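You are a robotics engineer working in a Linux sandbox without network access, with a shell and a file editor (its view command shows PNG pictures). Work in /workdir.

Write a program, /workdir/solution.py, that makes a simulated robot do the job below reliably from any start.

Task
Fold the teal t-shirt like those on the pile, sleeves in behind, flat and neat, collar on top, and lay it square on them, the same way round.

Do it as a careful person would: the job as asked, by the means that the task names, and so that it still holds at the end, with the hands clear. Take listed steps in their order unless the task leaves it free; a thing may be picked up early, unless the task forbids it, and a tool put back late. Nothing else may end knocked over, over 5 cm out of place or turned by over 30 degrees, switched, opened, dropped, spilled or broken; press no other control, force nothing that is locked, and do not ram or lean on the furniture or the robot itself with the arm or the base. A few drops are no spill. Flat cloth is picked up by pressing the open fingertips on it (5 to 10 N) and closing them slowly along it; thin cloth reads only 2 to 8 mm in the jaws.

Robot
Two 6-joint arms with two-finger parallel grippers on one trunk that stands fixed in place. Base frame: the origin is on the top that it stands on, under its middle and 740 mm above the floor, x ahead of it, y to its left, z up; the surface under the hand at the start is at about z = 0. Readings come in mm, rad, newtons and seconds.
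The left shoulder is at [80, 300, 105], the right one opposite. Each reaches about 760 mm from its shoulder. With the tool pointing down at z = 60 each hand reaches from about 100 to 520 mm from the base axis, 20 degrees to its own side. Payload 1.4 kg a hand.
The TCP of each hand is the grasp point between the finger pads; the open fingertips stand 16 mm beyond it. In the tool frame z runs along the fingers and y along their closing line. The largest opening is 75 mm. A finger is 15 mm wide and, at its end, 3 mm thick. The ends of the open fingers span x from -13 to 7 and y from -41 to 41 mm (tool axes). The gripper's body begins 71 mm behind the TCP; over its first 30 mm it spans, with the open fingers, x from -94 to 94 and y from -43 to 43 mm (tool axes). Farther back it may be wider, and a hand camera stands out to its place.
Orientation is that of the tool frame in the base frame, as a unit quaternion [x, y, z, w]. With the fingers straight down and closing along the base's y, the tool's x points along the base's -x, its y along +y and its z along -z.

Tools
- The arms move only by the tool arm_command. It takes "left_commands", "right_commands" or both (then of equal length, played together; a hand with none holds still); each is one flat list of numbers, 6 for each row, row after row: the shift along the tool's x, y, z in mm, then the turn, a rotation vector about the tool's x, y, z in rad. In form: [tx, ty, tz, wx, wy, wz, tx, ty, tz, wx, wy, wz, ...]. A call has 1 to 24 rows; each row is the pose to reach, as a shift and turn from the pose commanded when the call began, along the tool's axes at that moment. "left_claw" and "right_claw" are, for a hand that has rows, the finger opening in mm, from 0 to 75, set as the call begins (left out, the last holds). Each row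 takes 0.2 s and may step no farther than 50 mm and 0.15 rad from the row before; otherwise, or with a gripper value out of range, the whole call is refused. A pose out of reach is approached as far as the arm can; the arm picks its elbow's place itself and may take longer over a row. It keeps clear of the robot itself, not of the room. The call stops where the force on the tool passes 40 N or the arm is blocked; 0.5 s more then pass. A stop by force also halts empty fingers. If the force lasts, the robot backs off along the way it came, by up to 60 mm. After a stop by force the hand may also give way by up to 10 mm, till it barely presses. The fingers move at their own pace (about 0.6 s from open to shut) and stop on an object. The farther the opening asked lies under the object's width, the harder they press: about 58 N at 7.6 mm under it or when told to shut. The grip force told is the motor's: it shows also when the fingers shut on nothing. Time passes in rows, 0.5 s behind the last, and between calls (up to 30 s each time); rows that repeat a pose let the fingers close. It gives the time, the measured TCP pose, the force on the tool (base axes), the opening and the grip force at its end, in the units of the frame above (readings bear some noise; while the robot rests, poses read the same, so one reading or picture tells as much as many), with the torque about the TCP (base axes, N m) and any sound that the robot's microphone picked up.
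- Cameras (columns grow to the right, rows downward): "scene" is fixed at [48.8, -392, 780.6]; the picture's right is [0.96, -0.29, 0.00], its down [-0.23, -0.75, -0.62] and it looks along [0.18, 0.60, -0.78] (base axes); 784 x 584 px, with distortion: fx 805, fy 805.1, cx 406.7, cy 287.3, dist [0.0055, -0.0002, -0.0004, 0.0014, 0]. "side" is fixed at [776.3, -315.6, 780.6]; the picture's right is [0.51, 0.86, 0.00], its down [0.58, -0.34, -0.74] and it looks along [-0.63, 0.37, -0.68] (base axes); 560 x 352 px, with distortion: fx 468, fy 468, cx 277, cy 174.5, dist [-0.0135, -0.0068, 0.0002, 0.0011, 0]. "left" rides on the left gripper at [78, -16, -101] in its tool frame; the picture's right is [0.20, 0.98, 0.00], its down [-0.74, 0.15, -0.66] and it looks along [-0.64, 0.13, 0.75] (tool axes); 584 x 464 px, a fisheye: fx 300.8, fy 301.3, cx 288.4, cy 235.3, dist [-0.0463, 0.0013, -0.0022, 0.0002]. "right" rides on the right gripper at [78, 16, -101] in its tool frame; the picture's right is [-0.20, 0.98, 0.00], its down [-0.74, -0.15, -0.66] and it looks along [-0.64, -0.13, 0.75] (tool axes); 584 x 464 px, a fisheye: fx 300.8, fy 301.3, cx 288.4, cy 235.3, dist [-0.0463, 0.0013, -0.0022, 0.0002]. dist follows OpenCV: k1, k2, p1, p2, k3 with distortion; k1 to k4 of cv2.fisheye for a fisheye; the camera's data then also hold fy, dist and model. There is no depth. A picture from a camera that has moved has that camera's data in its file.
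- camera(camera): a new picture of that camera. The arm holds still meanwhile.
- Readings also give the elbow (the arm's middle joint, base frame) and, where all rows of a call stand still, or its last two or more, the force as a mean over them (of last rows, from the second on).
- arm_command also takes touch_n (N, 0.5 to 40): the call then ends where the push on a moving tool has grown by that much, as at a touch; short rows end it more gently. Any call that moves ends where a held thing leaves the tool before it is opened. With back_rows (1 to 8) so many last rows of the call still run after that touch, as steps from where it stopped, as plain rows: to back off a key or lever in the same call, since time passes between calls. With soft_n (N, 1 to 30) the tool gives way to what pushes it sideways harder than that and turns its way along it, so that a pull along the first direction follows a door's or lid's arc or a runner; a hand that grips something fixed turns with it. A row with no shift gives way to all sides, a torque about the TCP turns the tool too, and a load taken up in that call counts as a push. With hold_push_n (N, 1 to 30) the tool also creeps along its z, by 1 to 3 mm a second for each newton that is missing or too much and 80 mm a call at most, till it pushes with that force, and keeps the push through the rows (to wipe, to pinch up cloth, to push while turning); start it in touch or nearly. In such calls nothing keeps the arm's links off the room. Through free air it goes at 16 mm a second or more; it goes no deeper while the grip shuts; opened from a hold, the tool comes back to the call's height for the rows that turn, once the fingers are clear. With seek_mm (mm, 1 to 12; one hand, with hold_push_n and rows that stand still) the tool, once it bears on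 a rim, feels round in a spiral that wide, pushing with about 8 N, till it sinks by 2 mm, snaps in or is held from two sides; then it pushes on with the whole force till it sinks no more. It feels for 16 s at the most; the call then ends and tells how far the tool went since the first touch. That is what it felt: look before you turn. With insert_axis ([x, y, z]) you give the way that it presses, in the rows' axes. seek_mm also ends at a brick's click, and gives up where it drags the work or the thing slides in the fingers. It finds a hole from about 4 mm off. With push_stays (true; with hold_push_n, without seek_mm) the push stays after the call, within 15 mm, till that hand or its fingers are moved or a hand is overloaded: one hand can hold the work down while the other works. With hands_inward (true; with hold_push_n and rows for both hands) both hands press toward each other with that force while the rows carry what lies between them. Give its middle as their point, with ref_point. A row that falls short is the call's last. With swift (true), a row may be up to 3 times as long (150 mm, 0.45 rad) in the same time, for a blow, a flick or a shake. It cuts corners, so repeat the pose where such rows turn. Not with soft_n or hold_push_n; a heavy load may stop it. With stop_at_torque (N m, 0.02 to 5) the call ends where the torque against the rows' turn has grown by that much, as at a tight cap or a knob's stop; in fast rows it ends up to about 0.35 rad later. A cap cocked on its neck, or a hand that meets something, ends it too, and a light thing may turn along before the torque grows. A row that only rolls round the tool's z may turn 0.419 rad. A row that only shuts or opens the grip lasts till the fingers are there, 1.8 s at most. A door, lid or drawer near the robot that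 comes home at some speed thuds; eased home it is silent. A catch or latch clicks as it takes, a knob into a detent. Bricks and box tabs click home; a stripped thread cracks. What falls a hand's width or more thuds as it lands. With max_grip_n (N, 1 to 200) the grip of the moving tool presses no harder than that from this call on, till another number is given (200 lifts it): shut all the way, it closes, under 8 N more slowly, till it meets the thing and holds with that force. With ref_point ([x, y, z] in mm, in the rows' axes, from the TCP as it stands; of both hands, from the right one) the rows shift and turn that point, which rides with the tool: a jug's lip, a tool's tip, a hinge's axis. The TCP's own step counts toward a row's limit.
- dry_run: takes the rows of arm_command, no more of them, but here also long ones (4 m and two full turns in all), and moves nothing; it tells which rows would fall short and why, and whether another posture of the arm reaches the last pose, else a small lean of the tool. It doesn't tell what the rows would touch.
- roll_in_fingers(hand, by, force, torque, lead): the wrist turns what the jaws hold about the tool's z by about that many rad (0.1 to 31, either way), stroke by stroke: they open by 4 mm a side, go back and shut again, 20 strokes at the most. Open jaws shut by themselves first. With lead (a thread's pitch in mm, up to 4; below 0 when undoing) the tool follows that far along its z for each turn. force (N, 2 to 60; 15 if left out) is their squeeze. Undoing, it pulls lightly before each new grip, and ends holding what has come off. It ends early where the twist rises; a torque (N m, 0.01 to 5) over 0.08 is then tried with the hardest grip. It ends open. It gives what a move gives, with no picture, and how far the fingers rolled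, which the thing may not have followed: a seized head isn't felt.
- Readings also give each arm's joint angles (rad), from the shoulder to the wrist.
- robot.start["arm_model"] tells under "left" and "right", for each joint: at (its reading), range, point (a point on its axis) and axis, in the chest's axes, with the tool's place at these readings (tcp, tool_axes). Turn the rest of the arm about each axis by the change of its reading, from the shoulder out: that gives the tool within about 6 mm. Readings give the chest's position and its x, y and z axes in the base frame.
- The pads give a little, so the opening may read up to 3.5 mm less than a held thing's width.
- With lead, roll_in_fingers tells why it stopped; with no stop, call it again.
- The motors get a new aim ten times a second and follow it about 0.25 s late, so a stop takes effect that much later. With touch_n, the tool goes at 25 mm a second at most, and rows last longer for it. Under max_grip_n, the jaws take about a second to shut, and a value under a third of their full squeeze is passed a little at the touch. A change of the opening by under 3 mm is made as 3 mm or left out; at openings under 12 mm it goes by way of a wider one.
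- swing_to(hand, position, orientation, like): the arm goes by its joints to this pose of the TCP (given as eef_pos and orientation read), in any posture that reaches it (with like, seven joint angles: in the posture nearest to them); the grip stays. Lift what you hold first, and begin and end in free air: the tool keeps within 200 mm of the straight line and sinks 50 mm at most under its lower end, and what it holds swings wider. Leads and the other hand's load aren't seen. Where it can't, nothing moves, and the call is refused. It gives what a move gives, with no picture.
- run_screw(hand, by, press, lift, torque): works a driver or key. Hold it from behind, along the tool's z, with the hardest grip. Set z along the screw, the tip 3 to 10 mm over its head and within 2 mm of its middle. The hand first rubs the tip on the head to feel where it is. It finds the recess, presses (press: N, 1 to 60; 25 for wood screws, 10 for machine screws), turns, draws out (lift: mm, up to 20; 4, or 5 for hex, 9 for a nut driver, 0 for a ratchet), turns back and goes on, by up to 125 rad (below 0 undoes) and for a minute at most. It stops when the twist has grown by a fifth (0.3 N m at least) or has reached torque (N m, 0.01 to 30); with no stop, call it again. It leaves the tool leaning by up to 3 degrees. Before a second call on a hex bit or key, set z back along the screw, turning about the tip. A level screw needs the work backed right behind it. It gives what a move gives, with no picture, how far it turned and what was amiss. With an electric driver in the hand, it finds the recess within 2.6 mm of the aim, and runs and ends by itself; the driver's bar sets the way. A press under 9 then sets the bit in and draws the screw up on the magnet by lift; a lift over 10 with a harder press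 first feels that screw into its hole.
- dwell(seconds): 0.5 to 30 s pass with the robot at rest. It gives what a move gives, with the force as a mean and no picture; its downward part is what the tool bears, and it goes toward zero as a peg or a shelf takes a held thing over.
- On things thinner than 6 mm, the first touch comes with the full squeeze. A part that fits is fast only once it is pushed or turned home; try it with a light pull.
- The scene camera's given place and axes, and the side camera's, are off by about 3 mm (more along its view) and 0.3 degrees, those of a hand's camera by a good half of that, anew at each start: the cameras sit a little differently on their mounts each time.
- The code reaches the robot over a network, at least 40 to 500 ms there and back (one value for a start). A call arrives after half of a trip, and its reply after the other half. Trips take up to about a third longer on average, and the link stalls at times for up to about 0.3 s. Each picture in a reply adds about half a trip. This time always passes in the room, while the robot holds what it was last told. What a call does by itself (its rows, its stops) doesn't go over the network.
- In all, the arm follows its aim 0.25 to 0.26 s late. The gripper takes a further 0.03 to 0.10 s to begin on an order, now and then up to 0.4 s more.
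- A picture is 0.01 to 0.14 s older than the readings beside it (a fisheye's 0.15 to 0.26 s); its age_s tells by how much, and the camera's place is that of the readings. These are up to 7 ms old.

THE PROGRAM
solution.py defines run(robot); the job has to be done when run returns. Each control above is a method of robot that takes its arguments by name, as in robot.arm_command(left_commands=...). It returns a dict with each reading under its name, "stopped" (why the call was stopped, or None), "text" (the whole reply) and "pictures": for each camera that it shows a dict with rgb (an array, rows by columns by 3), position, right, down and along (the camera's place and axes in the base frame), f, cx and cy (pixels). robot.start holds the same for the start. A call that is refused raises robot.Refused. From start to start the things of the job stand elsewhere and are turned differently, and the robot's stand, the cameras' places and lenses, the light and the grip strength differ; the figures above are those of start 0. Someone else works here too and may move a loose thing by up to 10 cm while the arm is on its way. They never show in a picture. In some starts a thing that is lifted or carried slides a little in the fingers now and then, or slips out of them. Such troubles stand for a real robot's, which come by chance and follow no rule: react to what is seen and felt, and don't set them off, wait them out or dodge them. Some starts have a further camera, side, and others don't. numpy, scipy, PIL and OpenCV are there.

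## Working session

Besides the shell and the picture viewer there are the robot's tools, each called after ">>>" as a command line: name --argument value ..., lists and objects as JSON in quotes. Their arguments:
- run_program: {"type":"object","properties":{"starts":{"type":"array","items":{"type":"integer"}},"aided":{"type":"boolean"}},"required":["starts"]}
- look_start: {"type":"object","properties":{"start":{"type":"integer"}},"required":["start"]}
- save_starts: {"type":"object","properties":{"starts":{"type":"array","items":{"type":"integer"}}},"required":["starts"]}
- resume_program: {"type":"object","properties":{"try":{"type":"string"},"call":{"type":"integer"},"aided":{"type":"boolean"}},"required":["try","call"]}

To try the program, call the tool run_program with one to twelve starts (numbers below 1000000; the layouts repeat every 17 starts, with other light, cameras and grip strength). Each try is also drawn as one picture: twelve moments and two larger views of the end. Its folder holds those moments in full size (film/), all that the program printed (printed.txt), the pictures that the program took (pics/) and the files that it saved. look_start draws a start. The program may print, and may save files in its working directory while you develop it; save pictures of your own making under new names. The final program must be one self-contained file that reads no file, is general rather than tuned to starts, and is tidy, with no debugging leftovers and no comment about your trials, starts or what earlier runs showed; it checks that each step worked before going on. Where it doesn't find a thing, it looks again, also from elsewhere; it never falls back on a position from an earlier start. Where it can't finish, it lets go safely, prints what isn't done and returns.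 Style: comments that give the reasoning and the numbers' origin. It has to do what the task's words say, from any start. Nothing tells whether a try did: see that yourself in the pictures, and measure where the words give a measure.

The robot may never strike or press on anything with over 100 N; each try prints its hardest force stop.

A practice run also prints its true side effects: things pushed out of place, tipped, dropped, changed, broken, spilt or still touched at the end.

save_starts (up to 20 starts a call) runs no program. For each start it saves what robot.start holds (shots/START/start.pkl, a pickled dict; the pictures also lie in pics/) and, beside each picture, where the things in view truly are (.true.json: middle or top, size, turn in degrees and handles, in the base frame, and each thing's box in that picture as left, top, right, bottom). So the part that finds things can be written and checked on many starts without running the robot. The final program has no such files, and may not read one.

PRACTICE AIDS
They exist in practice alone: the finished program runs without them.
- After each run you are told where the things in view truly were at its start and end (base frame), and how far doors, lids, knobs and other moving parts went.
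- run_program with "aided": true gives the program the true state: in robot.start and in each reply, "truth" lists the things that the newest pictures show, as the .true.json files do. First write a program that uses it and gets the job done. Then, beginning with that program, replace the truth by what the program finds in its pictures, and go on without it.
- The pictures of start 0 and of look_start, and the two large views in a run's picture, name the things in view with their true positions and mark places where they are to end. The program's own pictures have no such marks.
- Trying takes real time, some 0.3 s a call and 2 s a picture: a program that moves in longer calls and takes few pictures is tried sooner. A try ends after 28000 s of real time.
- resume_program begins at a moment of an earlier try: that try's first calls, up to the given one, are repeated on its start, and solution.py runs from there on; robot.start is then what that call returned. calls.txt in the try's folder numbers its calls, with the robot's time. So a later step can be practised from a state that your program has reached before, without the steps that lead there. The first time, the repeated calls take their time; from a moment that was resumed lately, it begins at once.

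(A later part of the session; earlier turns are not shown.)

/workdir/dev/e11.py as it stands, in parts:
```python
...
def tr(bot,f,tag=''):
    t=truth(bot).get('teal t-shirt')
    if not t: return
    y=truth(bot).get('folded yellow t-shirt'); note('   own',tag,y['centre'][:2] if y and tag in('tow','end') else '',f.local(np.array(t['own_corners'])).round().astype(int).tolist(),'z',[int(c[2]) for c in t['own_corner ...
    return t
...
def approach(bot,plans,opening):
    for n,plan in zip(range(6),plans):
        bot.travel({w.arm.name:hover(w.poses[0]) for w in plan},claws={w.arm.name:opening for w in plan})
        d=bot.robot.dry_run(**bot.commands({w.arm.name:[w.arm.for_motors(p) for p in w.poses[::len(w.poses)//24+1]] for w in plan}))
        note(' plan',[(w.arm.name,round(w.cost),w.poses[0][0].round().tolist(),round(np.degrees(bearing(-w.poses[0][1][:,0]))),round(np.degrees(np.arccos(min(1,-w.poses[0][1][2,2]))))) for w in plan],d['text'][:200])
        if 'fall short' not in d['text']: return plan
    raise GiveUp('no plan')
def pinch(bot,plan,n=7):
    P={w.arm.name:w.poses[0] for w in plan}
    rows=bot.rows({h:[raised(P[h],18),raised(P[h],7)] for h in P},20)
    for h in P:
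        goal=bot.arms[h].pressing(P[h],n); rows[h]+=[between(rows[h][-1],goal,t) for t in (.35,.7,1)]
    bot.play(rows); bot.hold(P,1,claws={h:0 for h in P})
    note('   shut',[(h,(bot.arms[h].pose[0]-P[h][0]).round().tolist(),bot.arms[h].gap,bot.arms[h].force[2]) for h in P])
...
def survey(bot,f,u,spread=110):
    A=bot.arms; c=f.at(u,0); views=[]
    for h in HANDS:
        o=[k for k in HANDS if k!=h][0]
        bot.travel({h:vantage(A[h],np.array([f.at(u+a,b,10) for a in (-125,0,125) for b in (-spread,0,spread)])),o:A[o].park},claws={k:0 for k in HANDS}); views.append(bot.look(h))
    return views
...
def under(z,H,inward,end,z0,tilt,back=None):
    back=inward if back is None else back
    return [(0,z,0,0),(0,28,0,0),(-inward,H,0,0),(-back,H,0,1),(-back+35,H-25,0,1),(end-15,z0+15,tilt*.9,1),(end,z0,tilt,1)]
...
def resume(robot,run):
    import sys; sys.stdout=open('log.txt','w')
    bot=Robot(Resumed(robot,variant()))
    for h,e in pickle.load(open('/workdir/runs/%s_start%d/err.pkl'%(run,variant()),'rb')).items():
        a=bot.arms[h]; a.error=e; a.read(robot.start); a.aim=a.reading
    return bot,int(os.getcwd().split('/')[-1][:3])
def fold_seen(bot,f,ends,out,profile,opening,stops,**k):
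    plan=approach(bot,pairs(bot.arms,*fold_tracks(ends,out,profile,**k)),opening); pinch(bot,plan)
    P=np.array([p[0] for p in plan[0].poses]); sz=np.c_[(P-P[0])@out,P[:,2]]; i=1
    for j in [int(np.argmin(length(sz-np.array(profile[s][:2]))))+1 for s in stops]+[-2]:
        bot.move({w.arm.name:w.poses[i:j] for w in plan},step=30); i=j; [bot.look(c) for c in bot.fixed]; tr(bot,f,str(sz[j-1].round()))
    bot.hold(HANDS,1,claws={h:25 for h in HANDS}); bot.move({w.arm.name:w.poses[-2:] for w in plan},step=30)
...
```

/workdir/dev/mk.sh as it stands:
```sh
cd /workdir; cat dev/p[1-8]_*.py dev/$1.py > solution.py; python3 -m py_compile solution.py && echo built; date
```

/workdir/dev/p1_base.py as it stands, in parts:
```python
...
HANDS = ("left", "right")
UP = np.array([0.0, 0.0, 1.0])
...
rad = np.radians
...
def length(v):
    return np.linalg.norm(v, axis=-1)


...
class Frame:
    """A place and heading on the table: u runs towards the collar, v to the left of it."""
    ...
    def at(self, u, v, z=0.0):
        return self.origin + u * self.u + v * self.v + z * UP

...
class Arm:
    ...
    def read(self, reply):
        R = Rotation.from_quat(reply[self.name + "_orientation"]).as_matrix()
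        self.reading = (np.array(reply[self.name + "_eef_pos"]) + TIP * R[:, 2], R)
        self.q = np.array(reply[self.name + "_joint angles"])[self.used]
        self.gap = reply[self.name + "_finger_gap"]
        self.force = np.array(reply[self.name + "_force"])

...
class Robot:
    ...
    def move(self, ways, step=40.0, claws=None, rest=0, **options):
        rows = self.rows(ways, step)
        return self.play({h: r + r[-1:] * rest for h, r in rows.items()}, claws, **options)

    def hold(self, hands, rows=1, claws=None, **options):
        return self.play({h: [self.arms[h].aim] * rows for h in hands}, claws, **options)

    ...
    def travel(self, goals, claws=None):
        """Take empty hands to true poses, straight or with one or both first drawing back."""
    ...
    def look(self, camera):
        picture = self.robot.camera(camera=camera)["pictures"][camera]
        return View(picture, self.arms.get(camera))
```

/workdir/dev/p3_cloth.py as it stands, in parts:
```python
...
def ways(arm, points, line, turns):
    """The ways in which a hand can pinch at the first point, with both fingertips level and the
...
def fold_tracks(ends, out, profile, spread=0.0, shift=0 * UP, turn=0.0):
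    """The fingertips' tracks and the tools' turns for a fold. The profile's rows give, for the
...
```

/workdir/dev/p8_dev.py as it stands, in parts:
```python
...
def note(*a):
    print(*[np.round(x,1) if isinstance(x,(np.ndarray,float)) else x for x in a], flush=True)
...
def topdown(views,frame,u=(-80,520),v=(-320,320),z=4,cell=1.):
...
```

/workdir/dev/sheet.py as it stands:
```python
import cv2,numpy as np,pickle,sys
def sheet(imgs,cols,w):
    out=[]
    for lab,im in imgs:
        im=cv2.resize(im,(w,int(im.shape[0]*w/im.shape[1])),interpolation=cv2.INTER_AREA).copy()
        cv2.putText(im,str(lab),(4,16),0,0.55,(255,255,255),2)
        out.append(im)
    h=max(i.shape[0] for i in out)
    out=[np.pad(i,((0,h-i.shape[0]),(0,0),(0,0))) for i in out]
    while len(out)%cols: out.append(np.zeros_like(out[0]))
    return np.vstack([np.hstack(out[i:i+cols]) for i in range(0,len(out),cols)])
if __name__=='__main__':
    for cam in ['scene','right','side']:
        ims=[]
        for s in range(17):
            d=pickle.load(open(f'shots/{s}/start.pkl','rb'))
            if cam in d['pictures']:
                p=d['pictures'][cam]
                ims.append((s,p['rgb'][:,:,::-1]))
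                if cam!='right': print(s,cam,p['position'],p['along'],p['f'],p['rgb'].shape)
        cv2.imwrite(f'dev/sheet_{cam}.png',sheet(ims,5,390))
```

```bash
cd /workdir/dev; cat e11.py
```

```text
LAY={0:((152,-191),50,(498,-328),55),1:((112,108),-7,(381,-321),-17),2:((130,75),1,(316,-400),28),3:((122,62),-6.5,(309,-384),7),4:((178,28),15,(348,-330),24),5:((160,151),-11.5,(295,-350),-8),6:((107,-126),18,(261,-517),-26),7:((226,-108),57,(423,-302),74),8:((165,82),2,(352,-386),22),9:((156,14),18,(365,-392),-10),10:((108,-17),11.5,(287,-400),-28),11:((160,0),17,(299,-408),14),12:((151,-200),56,(421,-280),66),13:((161,-45),40,(475,-335),77),14:((174,164),-20,(318,-377),-8),15:((159,132),-19,(271,-352),25),16:((156,22),-12,(338,-437),5)}
def tr(bot,f,tag=''):
    t=truth(bot).get('teal t-shirt')
    if not t: return
    y=truth(bot).get('folded yellow t-shirt'); note('   own',tag,y['centre'][:2] if y and tag in('tow','end') else '',f.local(np.array(t['own_corners'])).round().astype(int).tolist(),'z',[int(c[2]) for c in t['own_corners']],'neck',f.local(np.array(t['neck'])).round().astype(int),'top',t['top_z'],'open',t['lies_open'])
    return t
def keep(name,views): pickle.dump([(v.picture,v.camera()) for v in views],open(name+'.pkl','wb'))
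def approach(bot,plans,opening):
    for n,plan in zip(range(6),plans):
        bot.travel({w.arm.name:hover(w.poses[0]) for w in plan},claws={w.arm.name:opening for w in plan})
        d=bot.robot.dry_run(**bot.commands({w.arm.name:[w.arm.for_motors(p) for p in w.poses[::len(w.poses)//24+1]] for w in plan}))
        note(' plan',[(w.arm.name,round(w.cost),w.poses[0][0].round().tolist(),round(np.degrees(bearing(-w.poses[0][1][:,0]))),round(np.degrees(np.arccos(min(1,-w.poses[0][1][2,2]))))) for w in plan],d['text'][:200])
        if 'fall short' not in d['text']: return plan
    raise GiveUp('no plan')
def pinch(bot,plan,n=7):
    P={w.arm.name:w.poses[0] for w in plan}
    rows=bot.rows({h:[raised(P[h],18),raised(P[h],7)] for h in P},20)
    for h in P:
        goal=bot.arms[h].pressing(P[h],n); rows[h]+=[between(rows[h][-1],goal,t) for t in (.35,.7,1)]
    bot.play(rows); bot.hold(P,1,claws={h:0 for h in P})
    note('   shut',[(h,(bot.arms[h].pose[0]-P[h][0]).round().tolist(),bot.arms[h].gap,bot.arms[h].force[2]) for h in P])
def fold(bot,ends,out,profile,opening,tag,**k):
    note(tag); plan=approach(bot,(p for t in (1,.5,0) for p in pairs(bot.arms,*fold_tracks(ends,out,np.array(profile)*[1,1,t,1],**k))),opening)
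    pinch(bot,plan)
    bot.move({w.arm.name:w.poses[1:-2] for w in plan},step=30)
    note('   down',[(w.arm.name,(w.arm.pose[0]-w.poses[-3][0]).round().tolist(),w.arm.gap) for w in plan],bot.reply['clock'])
    bot.hold(HANDS,1,claws={h:25 for h in HANDS}); bot.move({w.arm.name:w.poses[-2:] for w in plan},step=30)
def survey(bot,f,u,spread=110):
    A=bot.arms; c=f.at(u,0); views=[]
    for h in HANDS:
        o=[k for k in HANDS if k!=h][0]
        bot.travel({h:vantage(A[h],np.array([f.at(u+a,b,10) for a in (-125,0,125) for b in (-spread,0,spread)])),o:A[o].park},claws={k:0 for k in HANDS}); views.append(bot.look(h))
    return views
def rim_points(views,z): return np.vstack([v.ground(v.teal_rim(),z) for v in views])
def align(points,frame,keep):
    for tol in (20,15,10,7,5,5):
        p=frame.local(points); p=p[keep(*p.T)]; miss,n,d=SHIRT.offsets(p); w=1/(1+(d/tol)**2)**2
        J=np.c_[n,(p[:,0]-330)*n[:,1]-p[:,1]*n[:,0]]
        s=np.linalg.solve(J.T@(J*w[:,None])+np.diag([1,1,1e4]),J.T@(w*miss)); frame=frame.moved(*s,about=330)
    return frame,float(np.mean(d<8))
def edge(points,f,axis,at,span,window=45):
    p=f.local(points); x,y=p[:,1-axis],p[:,axis]; ok=(x>span[0])&(x<span[1])&(abs(y-at)<window)
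    if ok.sum()<15: return at,0.
    x,y=x[ok]-np.mean(span),y[ok]; c=np.array([np.median(y),0]); J=np.c_[np.ones(len(x)),x]
    for tol in (15,8,5,5):
        w=1/(1+((y-J@c)/tol)**2)**2; c=np.linalg.solve(J.T@(J*w[:,None])+np.diag([0,1e3]),J.T@(w*y))
    return c[0],np.arctan(c[1])*(1 if axis else -1)
def packet(points,f,near):
    for it in range(2):
        n,a=edge(points,f,0,near,(-70,70)); r,b=edge(points,f,1,-95,(near+25,near+195)); l,c=edge(points,f,1,95,(near+25,near+195)); far,_=edge(points,f,0,435,(-80,80))
        g=f.moved(0,(l+r)/2,(a+1.5*b+1.5*c)/4,about=near+114); near=n
        if it==0: f=g
    note('   packet',f,'near %.0f far %.0f right %.0f left %.0f'%(n,far,r,l),np.degrees([a,b,c]))
    return Frame(g.at(n+114,0),g.yaw),(l-r)/2
def under(z,H,inward,end,z0,tilt,back=None):
    back=inward if back is None else back
    return [(0,z,0,0),(0,28,0,0),(-inward,H,0,0),(-back,H,0,1),(-back+35,H-25,0,1),(end-15,z0+15,tilt*.9,1),(end,z0,tilt,1)]
def tow(bot,g,half,pile,lift=66,depth=22,opening=55,phi=None,step=30):
    a=bot.arms['right']; best=(9,)
    for phi in rad(np.arange(40,126,7)):
        r=half/np.sin(phi); corner=abs(half/np.tan(phi))>80
        r-=depth if corner else depth/np.sin(phi); normal=phi if corner else np.pi/2
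        grip=g.origin-r*heading(g.yaw+phi); goal=pile.origin-(r-5)*heading(pile.yaw+phi); run=70*heading(pile.yaw+phi)
        hitch,P,back=tow_way(grip,g.yaw+phi,goal+run,pile.yaw+phi,190); cost=hitch+.2*abs(phi-rad(75))
        if cost<best[0]: best=cost,hitch,P,back,phi,normal,goal,run
    cost,hitch,P,back,phi,normal,goal,run=best; note('tow phi',np.degrees(phi),'hitch',np.degrees(hitch),P[:,0].max())
    high=np.clip(30+(330-length(P-goal))*.6,45,lift)
    W=dense([np.r_[P[0]+10*UP,0],np.r_[P[0]+30*UP,0]]+[np.r_[p+UP*z,b-back[0]] for p,b,z in list(zip(P,back,np.minimum(high,30+np.arange(41)*6)))[2::2]]+[np.r_[goal+run/3+72*UP,back[-1]-back[0]],np.r_[goal+58*UP,back[-1]-back[0]]],40)
    way,=approach(bot,([w] for w in ways(a,W[:,:3],g.yaw+normal+np.pi/2,W[:,3:]*UP)),opening)
    pinch(bot,[way]); togo=length(W[:,:2]-goal[:2]); i=int(np.argmax(togo<215)); j=int(np.argmax(togo<110))
    L=bot.arms['left']; target=pile.origin+150*heading(pile.yaw+phi); p=L.base+unit(target-L.base)*min(length(target-L.base)-260,400)+190*UP
    bot.travel({'left':L.eased((p,tool(bearing(target-L.base)+rad(25),rad(10))))},claws={'left':0})
    for n,(s,e) in enumerate(((1,i),(i,j),(j,None))):
        bot.move({'right':way.poses[s:e]},step=step); views=[bot.look(c) for c in ['left']]; tr(bot,pile,'tow')
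    note('   end',(a.pose[0]-way.poses[-1][0]).round(),a.gap)
    bot.hold(['right'],1,claws={'right':28}); bot.move({'right':[a.eased(raised(way.poses[-1],60))]})
    views=[]
    for side in (-1,1):
        bot.travel({'right':vantage(a,np.array([pile.at(x,y,52) for x,y in ((-125,-105),(125,105),(0,0),(125*side,-105*side),(125*side,0),(0,-105*side))]),150),'left':L.park},claws={'right':0}); views.append(bot.look('right'))
    keep('end',views); tr(bot,pile,'end'); cv2.imwrite('end.png',topdown(views,pile,(-200,200),(-200,200),55))
    e,h=packet(rim_points(views,52),pile.moved(-329),215); note('RESULT',pile.local(e.origin),np.degrees(e.yaw-pile.yaw),2*h,bot.reply['clock'])

class Resumed:
    def __init__(s,robot,n):
        s.r=robot; s.start=dict(pickle.load(open('/workdir/shots/%d/start.pkl'%(n%17),'rb')))
    def __getattr__(s,k): return getattr(s.r,k)
def resume(robot,run):
    import sys; sys.stdout=open('log.txt','w')
    bot=Robot(Resumed(robot,variant()))
    for h,e in pickle.load(open('/workdir/runs/%s_start%d/err.pkl'%(run,variant()),'rb')).items():
        a=bot.arms[h]; a.error=e; a.read(robot.start); a.aim=a.reading
    return bot,int(os.getcwd().split('/')[-1][:3])
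def fold_seen(bot,f,ends,out,profile,opening,stops,**k):
    plan=approach(bot,pairs(bot.arms,*fold_tracks(ends,out,profile,**k)),opening); pinch(bot,plan)
    P=np.array([p[0] for p in plan[0].poses]); sz=np.c_[(P-P[0])@out,P[:,2]]; i=1
    for j in [int(np.argmin(length(sz-np.array(profile[s][:2]))))+1 for s in stops]+[-2]:
        bot.move({w.arm.name:w.poses[i:j] for w in plan},step=30); i=j; [bot.look(c) for c in bot.fixed]; tr(bot,f,str(sz[j-1].round()))
    bot.hold(HANDS,1,claws={h:25 for h in HANDS}); bot.move({w.arm.name:w.poses[-2:] for w in plan},step=30)
def run(robot):
    bot,k=resume(robot,'012'); f=Frame((77,-197),rad(38.4)); near=218; note('variant',k)
    prof={0:[(0,6,0,0),(0,28,0,0),(-25,90,0,0),(-75,150,0,0),(-130,185,0,0),(-180,185,0,0),(-180,160,0,0),(-160,140,0,0),(-25,25,0,0),(-10,18,0,0)]}[0]
    fold_seen(bot,f,[f.at(near+25,79),f.at(388,79)],f.v,prof,60,(3,5,6,8))
    bot.travel({h:bot.arms[h].park for h in HANDS}); [bot.look(c) for c in bot.fixed]; tr(bot,f,'half')
```

>>> resume_program --try "012_start61" --call 32 --aided true

```text
start 61: the program ran to its end; ended at 112 s after 24 calls; force stops 0; side effects: none; picture: runs/013_start61/film.png
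truly, at the start (base frame, mm): teal t-shirt middle [335.0, 29.0, 2.0], its own corners (two of the hem, then the upper outer ends) [[75.0, 146.0, 2.0], [141.0, -180.0, 2.0], [498.0, -195.0, 3.0], [397.0, 299.0, 3.0]], the middle of its top edge [534.0, 70.0, 2.0], 100% lying open; folded yellow t-shirt middle [287.0, -400.0, 31.0], turned -118.0 degrees; folded red t-shirt middle [291.0, -407.0, 10.0], turned -120.0 degrees; starch tin middle [620.0, 470.0, 159.0], turned -90.0 degrees; button tin middle [620.0, -510.0, 146.0], turned -90.0 degrees; soap tin middle [620.0, 600.0, 139.0], turned -90.0 degrees
truly, at the end (base frame, mm): teal t-shirt middle [332.0, -3.0, 13.0], its own corners (two of the hem, then the upper outer ends) [[386.0, 43.0, 9.0], [422.0, 15.0, 13.0], [347.0, 49.0, 1.0], [385.0, 11.0, 5.0]], the middle of its top edge [417.0, 64.0, 2.0], 29% lying open; folded yellow t-shirt middle [287.0, -400.0, 31.0], turned -118.0 degrees; folded red t-shirt middle [291.0, -407.0, 10.0], turned -120.0 degrees; starch tin middle [620.0, 470.0, 159.0], turned -90.0 degrees; button tin middle [620.0, -510.0, 146.0], turned -90.0 degrees; soap tin middle [620.0, 600.0, 139.0], turned -90.0 degrees
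```

```bash
cd /workdir; cat runs/013_start61/log.txt; cat runs/012_start61/log.txt; cat runs/012_start61/calls.txt | head -70; cat dev/ms.py; ls runs/013_start61/pics
```

```text
variant 13
 plan [('right', 9, [218.0, 16.0, 6.0], 38, 20), ('left', 21, [332.0, 106.0, 6.0], -142, 20)] every row is in reach
   shut [('right', [1.0, 5.0, 0.0], 6.3, np.float64(8.0)), ('left', [1.0, -1.0, -0.0], 8.4, np.float64(7.5))]
   own [-75. 150.]  [[390, 0], [399, 1], [353, 54], [368, 53]] z [62, 18, 25, 30] neck [420   3] top 168.0 open 0.2
   own [-180.  185.]  [[390, -108], [415, -65], [366, 7], [367, -91]] z [99, 14, 5, 59] neck [423 -91] top 204.0 open 0.2
   own [-180.  160.]  [[390, -114], [410, -70], [366, 7], [363, -86]] z [69, 20, 5, 28] neck [419 -95] top 179.0 open 0.2
   own [-25.  25.]  [[391, -12], [403, -55], [365, 17], [370, -37]] z [10, 13, 1, 5] neck [429 -16] top 52.0 open 0.3
   own [-10.  18.]  [[391, -2], [402, -47], [364, 25], [371, -28]] z [10, 13, 1, 6] neck [429  -6] top 47.0 open 0.3
   own half  [[391, -4], [402, -48], [364, 25], [371, -28]] z [9, 13, 1, 5] neck [429  -7] top 40.0 open 0.3
variant 3
(106, -13, 11.5 deg) 10.0
half
 plan [('left', 37, [283.0, 171.0, 4.0], -78, 20), ('right', 12, [341.0, -113.0, 4.0], 102, 10)] every row is in reach
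   shut [('left', [-3.0, -1.0, -0.0], 4.6, np.float64(7.5)), ('right', [-3.0, -2.0, -3.0], 3.6, np.float64(4.5))]
   down [('left', [1.0, 2.0, -0.0], 4.2), ('right', [-0.0, 3.0, 1.0], 3.6)] 31.3
  seen (16, -114, 35.6 deg) 0.9
   own   [[357, 156], [368, -168], [328, -195], [380, 204]] z [2, 2, 1, 2] neck [437  -6] top 32.0 open 0.5
  near 216.3 -0.9 left 
side
 plan [('right', 18, [258.0, -37.0, 6.0], 36, 28), ('left', 17, [378.0, 48.0, 6.0], 36, 10)] every row is in reach
   shut [('right', [2.0, 4.0, -0.0], 6.9, np.float64(6.9)), ('left', [-2.0, 2.0, -2.0], 6.9, np.float64(5.5))]
   down [('right', [2.0, 3.0, 4.0], 6.9), ('left', [-3.0, 3.0, 3.0], 6.7)] 60.4
  seen (77, -197, 38.4 deg) 0.9
   own   [[366, 159], [394, -17], [354, 62], [387, 207]] z [2, 15, 1, 2] neck [433  -8] top 31.0 open 0.4
  near 217.8 -2.1 left 
side
 plan [('right', 17, [218.0, 16.0, 6.0], 38, 28), ('left', 13, [332.0, 107.0, 6.0], -142, 10)] every row is in reach
   shut [('right', [1.0, 7.0, 1.0], 6.1, np.float64(8.4)), ('left', [-2.0, 1.0, -1.0], 7.3, np.float64(8.3))]
   down [('right', [4.0, -0.0, 3.0], 6.1), ('left', [3.0, -5.0, 1.0], 6.9)] 91.0
   own half  [[390, 6], [399, -1], [348, -25], [367, -18]] z [20, 17, 15, 13] neck [430  -2] top 41.0 open 0.2
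   packet (68, -185, 37.4 deg) near 216 far 433 right -86 left 86 [-4.5 -2.4  4.3]
tow phi 103.0 hitch 34.5 406.0
 plan [('right', 2, [380.0, -26.0, 10.0], 37, 10)] every row is in reach
   shut [('right', [-3.0, 5.0, -2.0], 8.0, np.float64(5.3))]
   own tow [287.0, -400.0] [[41, 248], [59, 218], [20, 202], [30, 223]] z [10, 36, 48, 1] neck [ 86 226] top 110.0 open 0.2
   own tow [287.0, -400.0] [[53, 198], [64, 105], [9, 127], [39, 194]] z [5, 49, 34, 1] neck [98 93] top 111.0 open 0.2
   own tow [287.0, -400.0] [[77, 111], [69, -5], [13, 27], [44, 173]] z [5, 54, 55, 1] neck [106 -17] top 84.0 open 0.3
   end [3. 4. 0.] 7.3
   own end [287.0, -400.0] [[74, 107], [71, -3], [13, 29], [44, 173]] z [5, 54, 56, 1] neck [106 -17] top 79.0 open 0.3
   packet (20, -204, -31.8 deg) near 226 far 425 right -103 left 113 [ 2.4  2.5 -1.8]
RESULT [11.2 30.6] -2.9 216.5 131.2
1 2.5 s arm_command
2 2.9 s camera
3 3.7 s camera
4 6.3 s arm_command
5 6.8 s camera
6 7.5 s camera
7 10.0 s arm_command
8 10.4 s camera
9 11.1 s camera
10 15.0 s arm_command
11 15.6 s dry_run
12 17.8 s arm_command
13 23.8 s arm_command
14 29.7 s arm_command
15 31.3 s arm_command
16 32.7 s arm_command
17 34.2 s arm_command
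18 38.9 s arm_command
19 39.3 s camera
20 42.2 s arm_command
21 42.7 s camera
22 46.1 s arm_command
23 46.6 s dry_run
24 48.9 s arm_command
25 54.9 s arm_command
26 60.4 s arm_command
27 61.8 s arm_command
28 63.3 s arm_command
29 67.0 s arm_command
30 67.5 s camera
31 70.8 s arm_command
32 71.3 s camera
33 77.2 s arm_command
34 77.7 s dry_run
35 80.0 s arm_command
36 85.9 s arm_command
37 91.0 s arm_command
38 92.6 s arm_command
39 94.1 s arm_command
40 97.3 s arm_command
41 97.8 s camera
42 101.1 s arm_command
43 101.5 s camera
44 104.8 s arm_command
45 105.3 s dry_run
46 107.4 s arm_command
47 109.4 s arm_command
48 112.4 s arm_command
49 116.0 s arm_command
50 116.5 s camera
51 118.9 s arm_command
52 119.4 s camera
53 121.8 s arm_command
54 122.2 s camera
55 123.8 s arm_command
56 125.2 s arm_command
57 128.4 s arm_command
58 128.8 s camera
59 131.2 s arm_command
60 131.7 s camera
# contact sheet of one file from every start of a run: ms.py RUN cols width file [file...]
import sys,cv2,glob,os,numpy as np
sys.path.insert(0,'/workdir/dev')
from sheet import sheet
run=sys.argv[1]; cols=int(sys.argv[2]); w=int(sys.argv[3])
ds=sorted(glob.glob(f'/workdir/runs/{run}_start*'),key=lambda d:int(d.split('start')[-1].split('_')[0]))
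only=os.environ.get('S'); 
if only: ds=[d for d in ds if d.split('start')[-1] in only.split(',')]
items=[]
for d in ds:
    for p in sys.argv[4:]:
        idx=-1
        if '@' in p: p,idx=p.split('@'); idx=int(idx)
        fs=sorted(glob.glob(f'{d}/{p}'))
        try: im=cv2.imread(fs[idx]); nm=os.path.basename(fs[idx])[:-4]
        except IndexError: im=None
        if im is None: continue
        c=os.environ.get('C')
        if c: x0,y0,x1,y1=map(int,c.split(',')); im=im[y0:y1,x0:x1]
        items.append((d.split('start')[-1]+' '+nm,im))
cv2.imwrite('/workdir/dev/v.png',sheet(items,cols,w))
042_right.json
042_right.png
050_scene.json
050_scene.png
051_side.json
051_side.png
053_scene.json
053_scene.png
054_side.json
054_side.png
056_scene.json
056_scene.png
057_side.json
057_side.png
059_scene.json
059_scene.png
060_side.json
060_side.png
062_scene.json
062_scene.png
063_side.json
063_side.png
068_scene.json
068_scene.png
069_side.json
069_side.png
```

```bash
cd /workdir; python3 dev/ms.py 013 3 640 'pics/*_side.png@0' 'pics/*_side.png@1' 'pics/*_side.png@2' 'pics/*_side.png@3' 'pics/*_side.png@5' 'pics/*_scene.png@5'
```

```text
(no output)
```

View /workdir/dev/v.png

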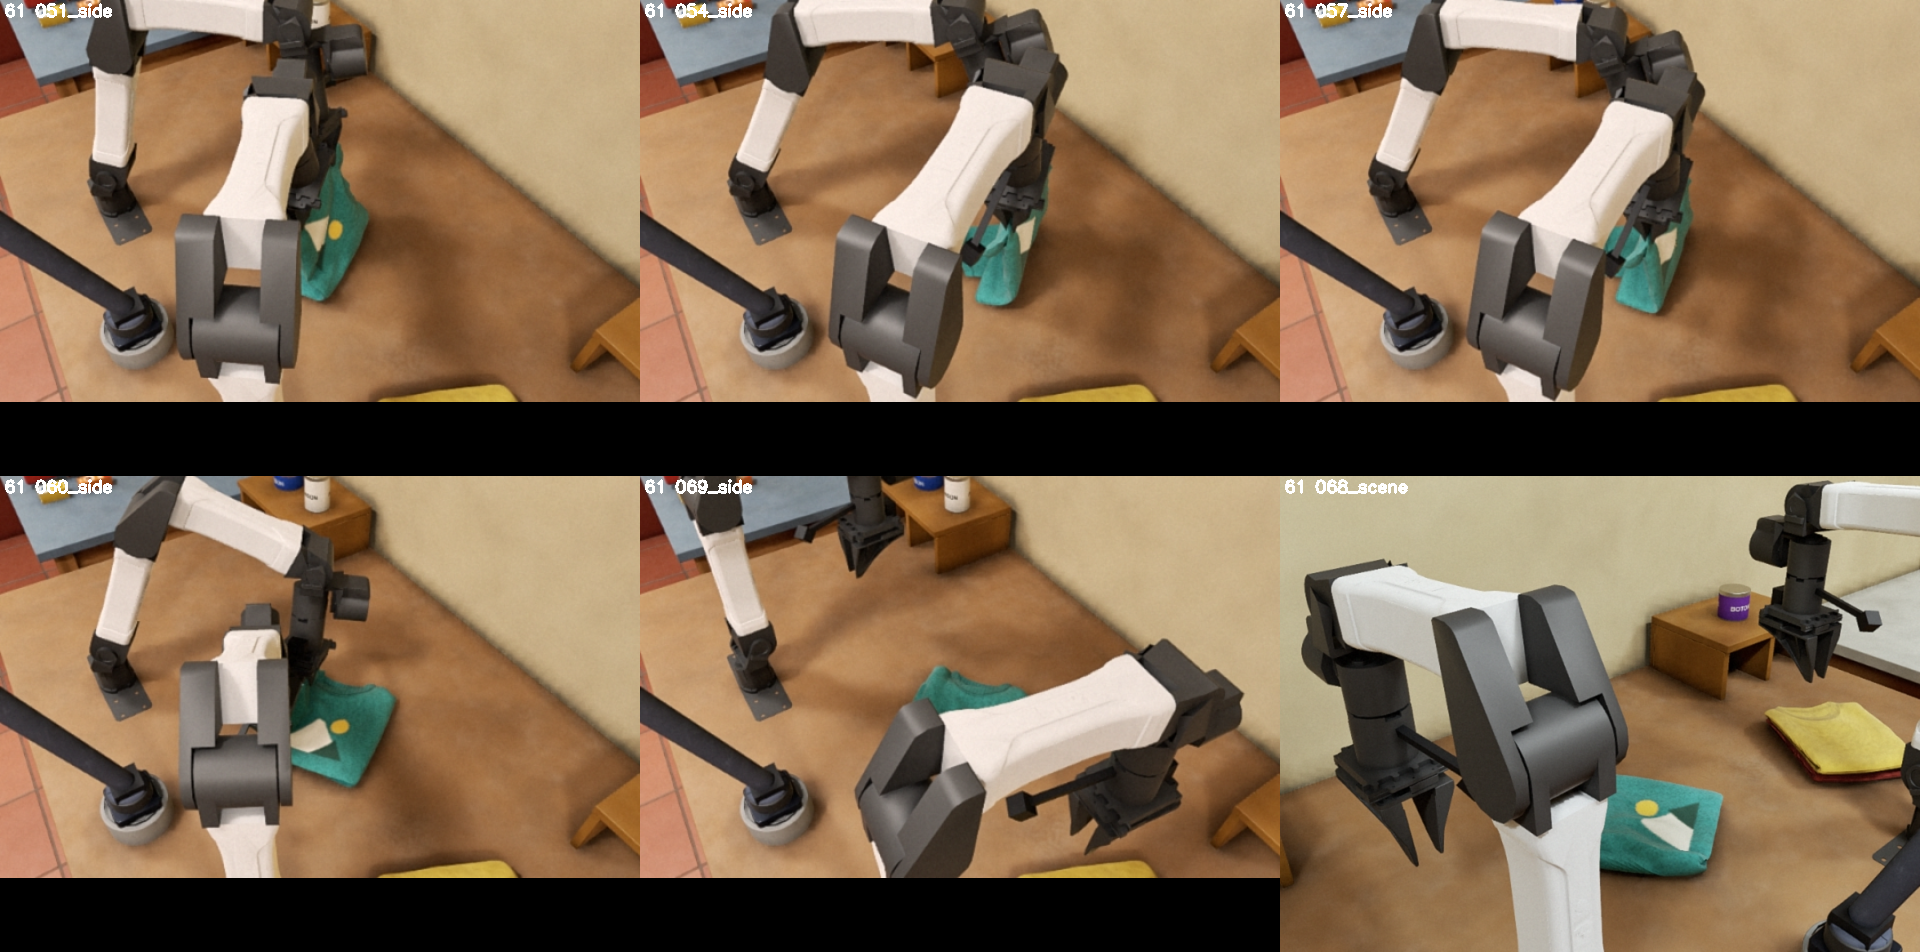

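```bash
cd /workdir; sed -n '/^def run/,$p' dev/e10.py; python3 dev/ms.py 012 6 320 half.png end.png
```

```text
def run(robot):
    n=variant(); k=n//17%4; L=LAY[n%17]; pile=Frame(L[2],rad(L[3]))
    import sys; sys.stdout=open('log.txt','w'); note('variant',k)
    bot=Robot(robot); A=bot.arms
    views=[View(robot.start['pictures'][c],A.get(c)) for c in robot.start['pictures']]
    for a in [(15,330,125,35),(55,170,130,-35),(30,400,100,10,20)]:
        bot.travel({h:look_pose(A[h],*a) for h in HANDS},claws={h:0 for h in HANDS}); views+=[bot.look(h) for h in HANDS]
    f,sc=SHIRT.find(views,'teal',CLOTH_Z); f,sh=calibrate(views,A,f); note(f,bot.reply['clock'])
    pickle.dump({h:A[h].error for h in HANDS},open('err.pkl','wb'))
    try:
        S=STAGE[n%17]; g=Frame(S[:2],rad(S[2])).moved(-315,50 if k!=2 else 0); near=210
        vh,vs=((80,80),(62,76),(68,78),(0,0))[k]
        for s in {0:(1,),1:(1,),2:(-1,1),3:()}[k]:
            fold(bot,[f.at(50,s*vh),f.at(385,s*vs)],s*f.v,under(3,168,190,-5,8,0),40,'side')
            f,P=look_at(bot,f,220,100,'a%d'%(s>0),lambda u,v:(s*v<50)&((k!=2)|(s<0)|(abs(v)<55)),6)
            if k==2 and s>0:
                l,a=edge(P,f,1,90,(40,400)); r,b=edge(P,f,1,-90,(40,400)); f=f.moved(0,(l+r)/2,(a+b)/2,about=220)
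            left,a=edge(P,f,1,s*90,(40,400)); note('  edge',left,np.degrees(a))
        vl,vr=(145,-145) if k==3 else (left-(18,28,18)[k],-145 if k<2 else 18-left); m=(vl+vr)/2
        fold(bot,[f.at(210,vl),f.at(210,vr)],-f.u,under(4 if k==3 else 5,190 if k==3 else 180,60,0,14,30,180),40 if k==3 else 60,'half',spread=3,shift=g.at(210,m)-f.at(210,m),turn=g.yaw-f.yaw)
        f=g.moved(-15)
        for s in {0:(-1,),1:(-1,),2:(),3:(-1,1)}[k]:
            f,P=look_at(bot,f,320,150,'s%d'%(s>0),lambda u,v:(u>near+25)&(v>(-55 if s>0 else -999))&(v<(999 if k==3 else 60))&((u<262)|(abs(v)<150)))
            near,a=edge(P,f,0,near,(-60,140) if k==3 else (-140,60)); note('  near',near,np.degrees(a),'left',edge(P,f,1,95,(near+25,near+195)) if k<3 else '')
            fold(bot,[f.at(near+25,s*79),f.at(388,s*79)],s*f.v,under(6,155,175,-10 if s>0 else 60,14 if s<0 else 18,0),60,'side')
            if s<0: f=f.moved(0,-62)
        views=survey(bot,f,320); keep('half',views); tr(bot,f,'half'); cv2.imwrite('half.png',topdown(views,f,(130,530),(-200,200),15))
        g,half=packet(rim_points(views,12),f,near); pickle.dump((g.origin,g.yaw,half),open('g.pkl','wb'))
        tow(bot,g,half,pile,lift=85)
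    except GiveUp as e: note('gave up',e)
```

View /workdir/dev/v.png

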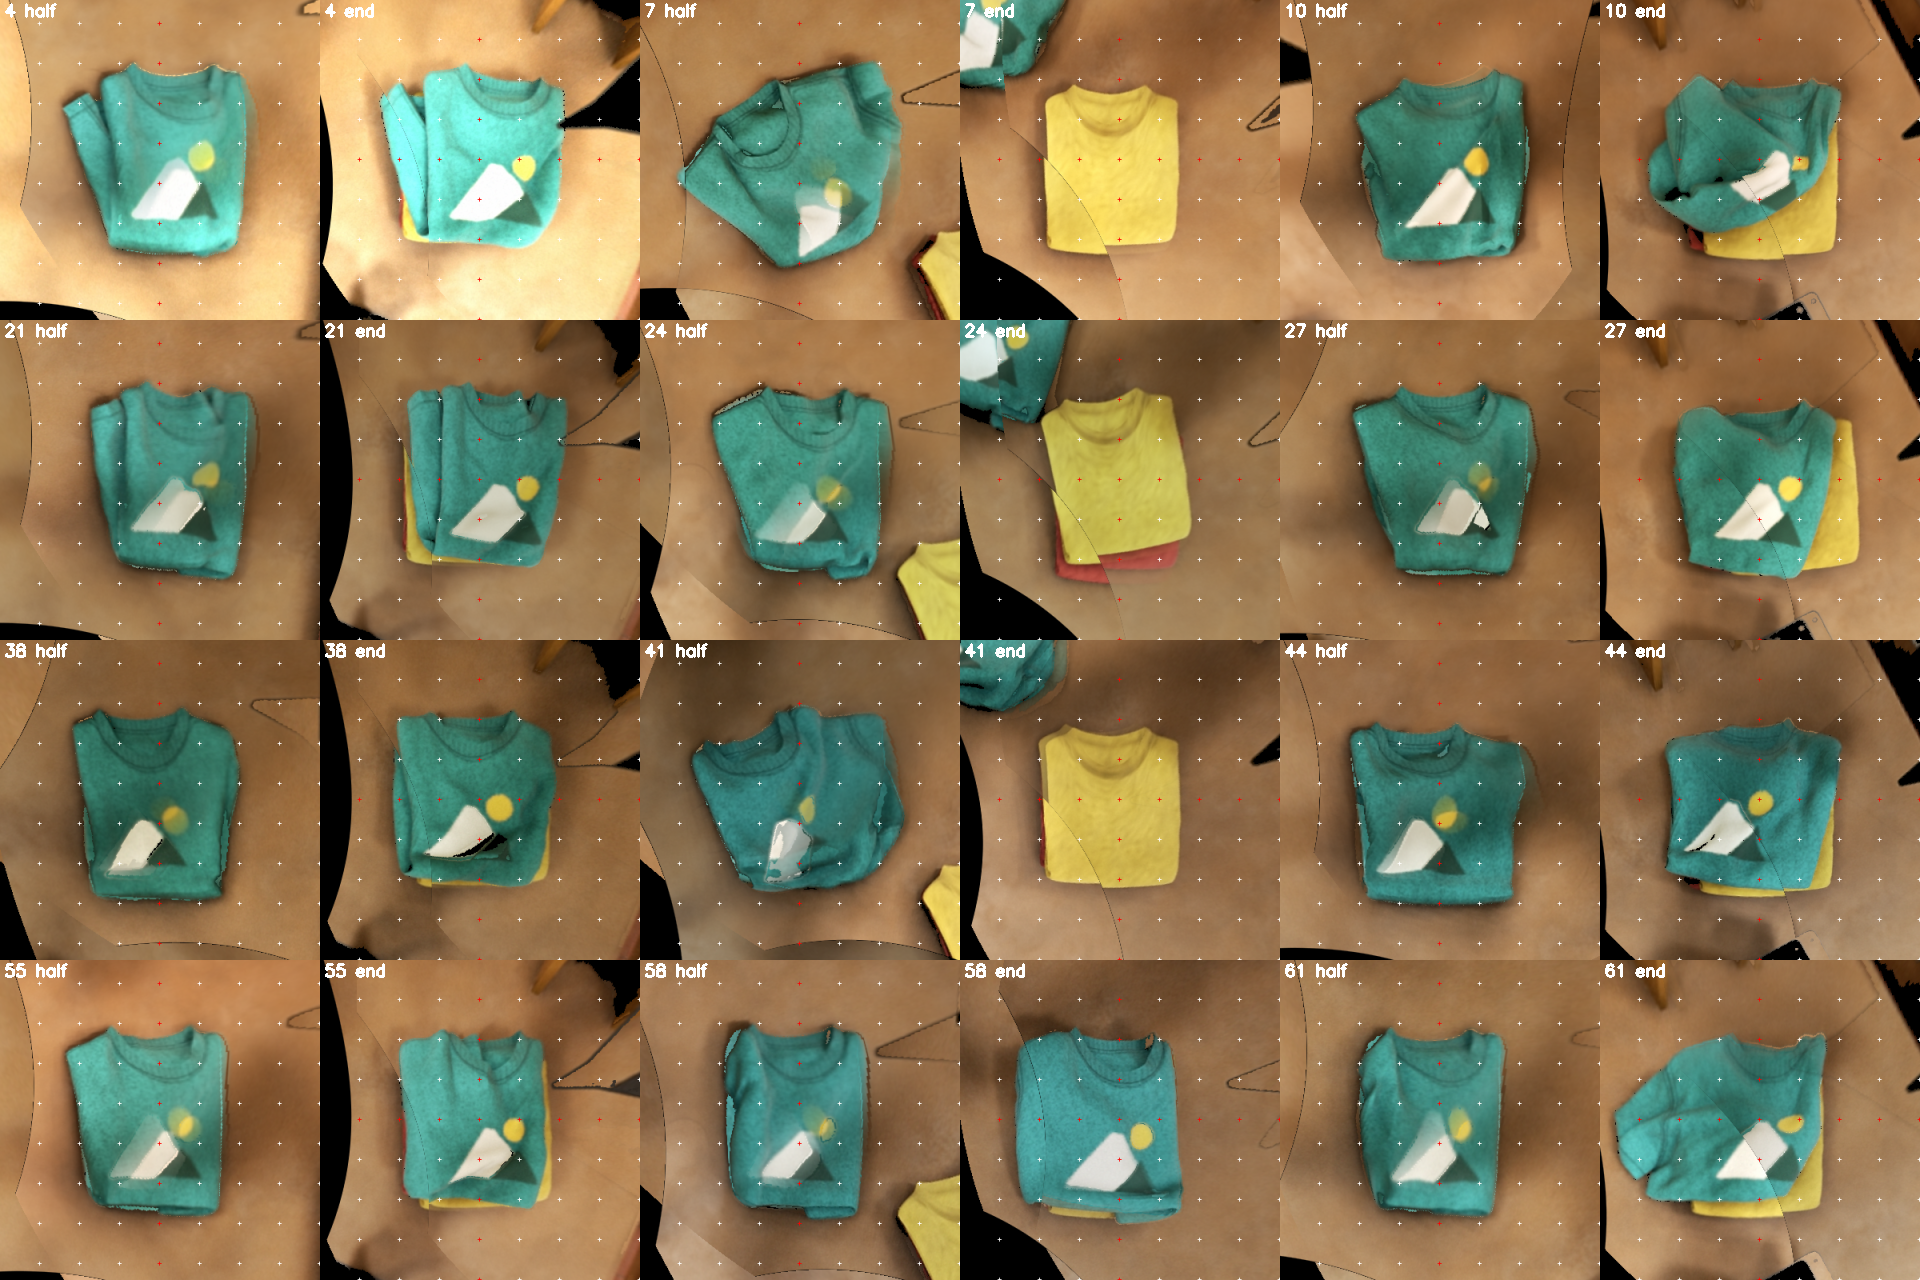

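```bash
cd /workdir; python3 - <<'E'
s=open('dev/e11.py').read()
s=s[:s.index('def run(robot)')]
s+='''
def single(bot,f,hand,at,out,profile,opening,stops=()):
    a=bot.arms[hand]; o=[h for h in HANDS if h!=hand][0]; bot.travel({o:bot.arms[o].park})
    along=np.cross(UP,out); T,line,turns=fold_tracks([at-.01*along,at+.01*along],out,profile)
    way,=approach(bot,([w] for w in ways(a,T[0],line,turns)),opening); pinch(bot,[way])
    P=np.array([p[0] for p in way.poses]); sz=np.c_[(P-P[0])@out,P[:,2]]; i=1
    for j in [int(np.argmin(length(sz-np.array(profile[s][:2]))))+1 for s in stops]+[-2]:
        bot.move({hand:way.poses[i:j]},step=30); i=j; [bot.look(c) for c in bot.fixed]; tr(bot,f,str(sz[j-1].round()))
    bot.hold([hand],1,claws={hand:25}); bot.move({hand:way.poses[-2:]},step=30)
def snap(bot,f,name):
    views=survey(bot,f,320); tr(bot,f,name); cv2.imwrite(name+'.png',topdown(views,f,(130,530),(-200,200),15)); return views
def run(robot):
    bot,k=resume(robot,'012'); note('variant',k,robot.start['clock'])
    if robot.start['clock']>60:
        f=Frame((77,-197),rad(38.4)); near=218
        single(bot,f,'left',f.at(322,79),f.v,under(6,150,165,0,18,0),75,(2,3)); snap(bot,f,'half')
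    else:
        f=Frame((16,-114),rad(35.6)); near=216
        prof=[(0,6,0,0),(0,28,0,0),(-25,100,0,0),(-70,165,0,0),(-120,190,0,0),(-185,190,0,0),(-185,165,0,0),(-165,142,0,0),(-25,25,0,0),(-10,18,0,0)]
        fold_seen(bot,f,[f.at(near+25,76),f.at(388,76)],f.v,prof,45,(5,6))
        snap(bot,f,'s1')
'''
open('dev/e12.py','w').write(s)
E
sh dev/mk.sh e12
```

```text
built
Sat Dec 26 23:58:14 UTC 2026
```

>>> resume_program --try "012_start61" --call 32 --aided true

```text
start 61: the program ran to its end; ended at 110 s after 19 calls; force stops 0; side effects: none; picture: runs/014_start61/film.png
truly, at the start (base frame, mm): teal t-shirt middle [335.0, 29.0, 2.0], its own corners (two of the hem, then the upper outer ends) [[75.0, 146.0, 2.0], [141.0, -180.0, 2.0], [498.0, -195.0, 3.0], [397.0, 299.0, 3.0]], the middle of its top edge [534.0, 70.0, 2.0], 100% lying open; folded yellow t-shirt middle [287.0, -400.0, 31.0], turned -118.0 degrees; folded red t-shirt middle [291.0, -407.0, 10.0], turned -120.0 degrees; starch tin middle [620.0, 470.0, 159.0], turned -90.0 degrees; button tin middle [620.0, -510.0, 146.0], turned -90.0 degrees; soap tin middle [620.0, 600.0, 139.0], turned -90.0 degrees
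truly, at the end (base frame, mm): teal t-shirt middle [314.0, 19.0, 14.0], its own corners (two of the hem, then the upper outer ends) [[386.0, 67.0, 8.0], [389.0, 47.0, 17.0], [309.0, 84.0, 17.0], [354.0, 11.0, 1.0]], the middle of its top edge [407.0, 76.0, 2.0], 25% lying open; starch tin middle [620.0, 470.0, 159.0], turned -90.0 degrees; folded yellow t-shirt middle [287.0, -400.0, 31.0], turned -118.0 degrees; folded red t-shirt middle [291.0, -407.0, 10.0], turned -120.0 degrees; soap tin middle [620.0, 600.0, 139.0], turned -90.0 degrees
```

>>> resume_program --try "012_start61" --call 21 --aided true

```text
start 61: the program ran to its end; ended at 80 s after 19 calls; force stops 0; side effects: none; picture: runs/015_start61/film.png
truly, at the start (base frame, mm): teal t-shirt middle [335.0, 29.0, 2.0], its own corners (two of the hem, then the upper outer ends) [[75.0, 146.0, 2.0], [141.0, -180.0, 2.0], [498.0, -195.0, 3.0], [397.0, 299.0, 3.0]], the middle of its top edge [534.0, 70.0, 2.0], 100% lying open; folded yellow t-shirt middle [287.0, -400.0, 31.0], turned -118.0 degrees; folded red t-shirt middle [291.0, -407.0, 10.0], turned -120.0 degrees; starch tin middle [620.0, 470.0, 159.0], turned -90.0 degrees; button tin middle [620.0, -510.0, 146.0], turned -90.0 degrees; soap tin middle [620.0, 600.0, 139.0], turned -90.0 degrees
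truly, at the end (base frame, mm): teal t-shirt middle [283.0, 36.0, 17.0], its own corners (two of the hem, then the upper outer ends) [[297.0, 13.0, 2.0], [384.0, -1.0, 2.0], [395.0, -75.0, 1.0], [304.0, 47.0, 1.0]], the middle of its top edge [366.0, 123.0, 2.0], 35% lying open; starch tin middle [620.0, 470.0, 159.0], turned -90.0 degrees; folded yellow t-shirt middle [287.0, -400.0, 31.0], turned -118.0 degrees; folded red t-shirt middle [291.0, -407.0, 10.0], turned -120.0 degrees; soap tin middle [620.0, 600.0, 139.0], turned -90.0 degrees
```

```bash
cd /workdir; cat runs/01[45]_start61/log.txt; ls -la --time-style=full-iso runs/01[45]_start61/log.txt; python3 dev/ms.py '01[45]' 3 560 'pics/*_side.png@0' 'pics/*_side.png@1' '[hs][a1]*.png'
```

```text
variant 14 71.3
 plan [('left', 9, [280.0, 65.0, 6.0], -142, 0)] every row is in reach
   shut [('left', [6.0, -7.0, -0.0], 8.4, np.float64(7.0))]
   own [-165.  150.]  [[376, -65], [390, -101], [349, -83], [342, -55]] z [65, 74, 140, 28] neck [406 -84] top 173.0 open 0.1
   own [-165.  150.]  [[376, -65], [390, -101], [349, -83], [342, -55]] z [65, 74, 140, 28] neck [406 -84] top 173.0 open 0.1
   own [ 0. 18.]  [[405, 16], [395, -1], [355, 70], [346, -9]] z [9, 17, 18, 1] neck [427   9] top 52.0 open 0.2
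   own half  [[406, 15], [396, -3], [356, 76], [346, -9]] z [8, 17, 17, 1] neck [428   9] top 47.0 open 0.2
variant 15 42.7
 plan [('right', 10, [168.0, 88.0, 6.0], 36, 20), ('left', 30, [287.0, 174.0, 6.0], 36, 20)] every row is in reach
   shut [('right', [1.0, 4.0, 2.0], 6.9, np.float64(7.6)), ('left', [1.0, 2.0, -2.0], 3.6, np.float64(5.0))]
   own [-185.  190.]  [[298, -62], [364, -123], [331, -189], [337, -52]] z [32, 2, 1, 49] neck [ 435 -112] top 205.0 open 0.2
   own [-185.  165.]  [[297, -56], [364, -123], [331, -189], [335, -51]] z [8, 2, 1, 24] neck [ 434 -119] top 180.0 open 0.2
   own [-10.  18.]  [[302, -60], [365, -122], [331, -189], [328, -37]] z [2, 2, 1, 1] neck [424  -4] top 54.0 open 0.3
   own s1  [[302, -60], [365, -122], [331, -189], [328, -37]] z [2, 2, 1, 1] neck [423 -11] top 55.0 open 0.4
-rw-r--r-- 1 agent agent 620 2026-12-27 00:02:26.615942167 +0000 runs/014_start61/log.txt
-rw-r--r-- 1 agent agent 720 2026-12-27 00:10:00.719965556 +0000 runs/015_start61/log.txt
```

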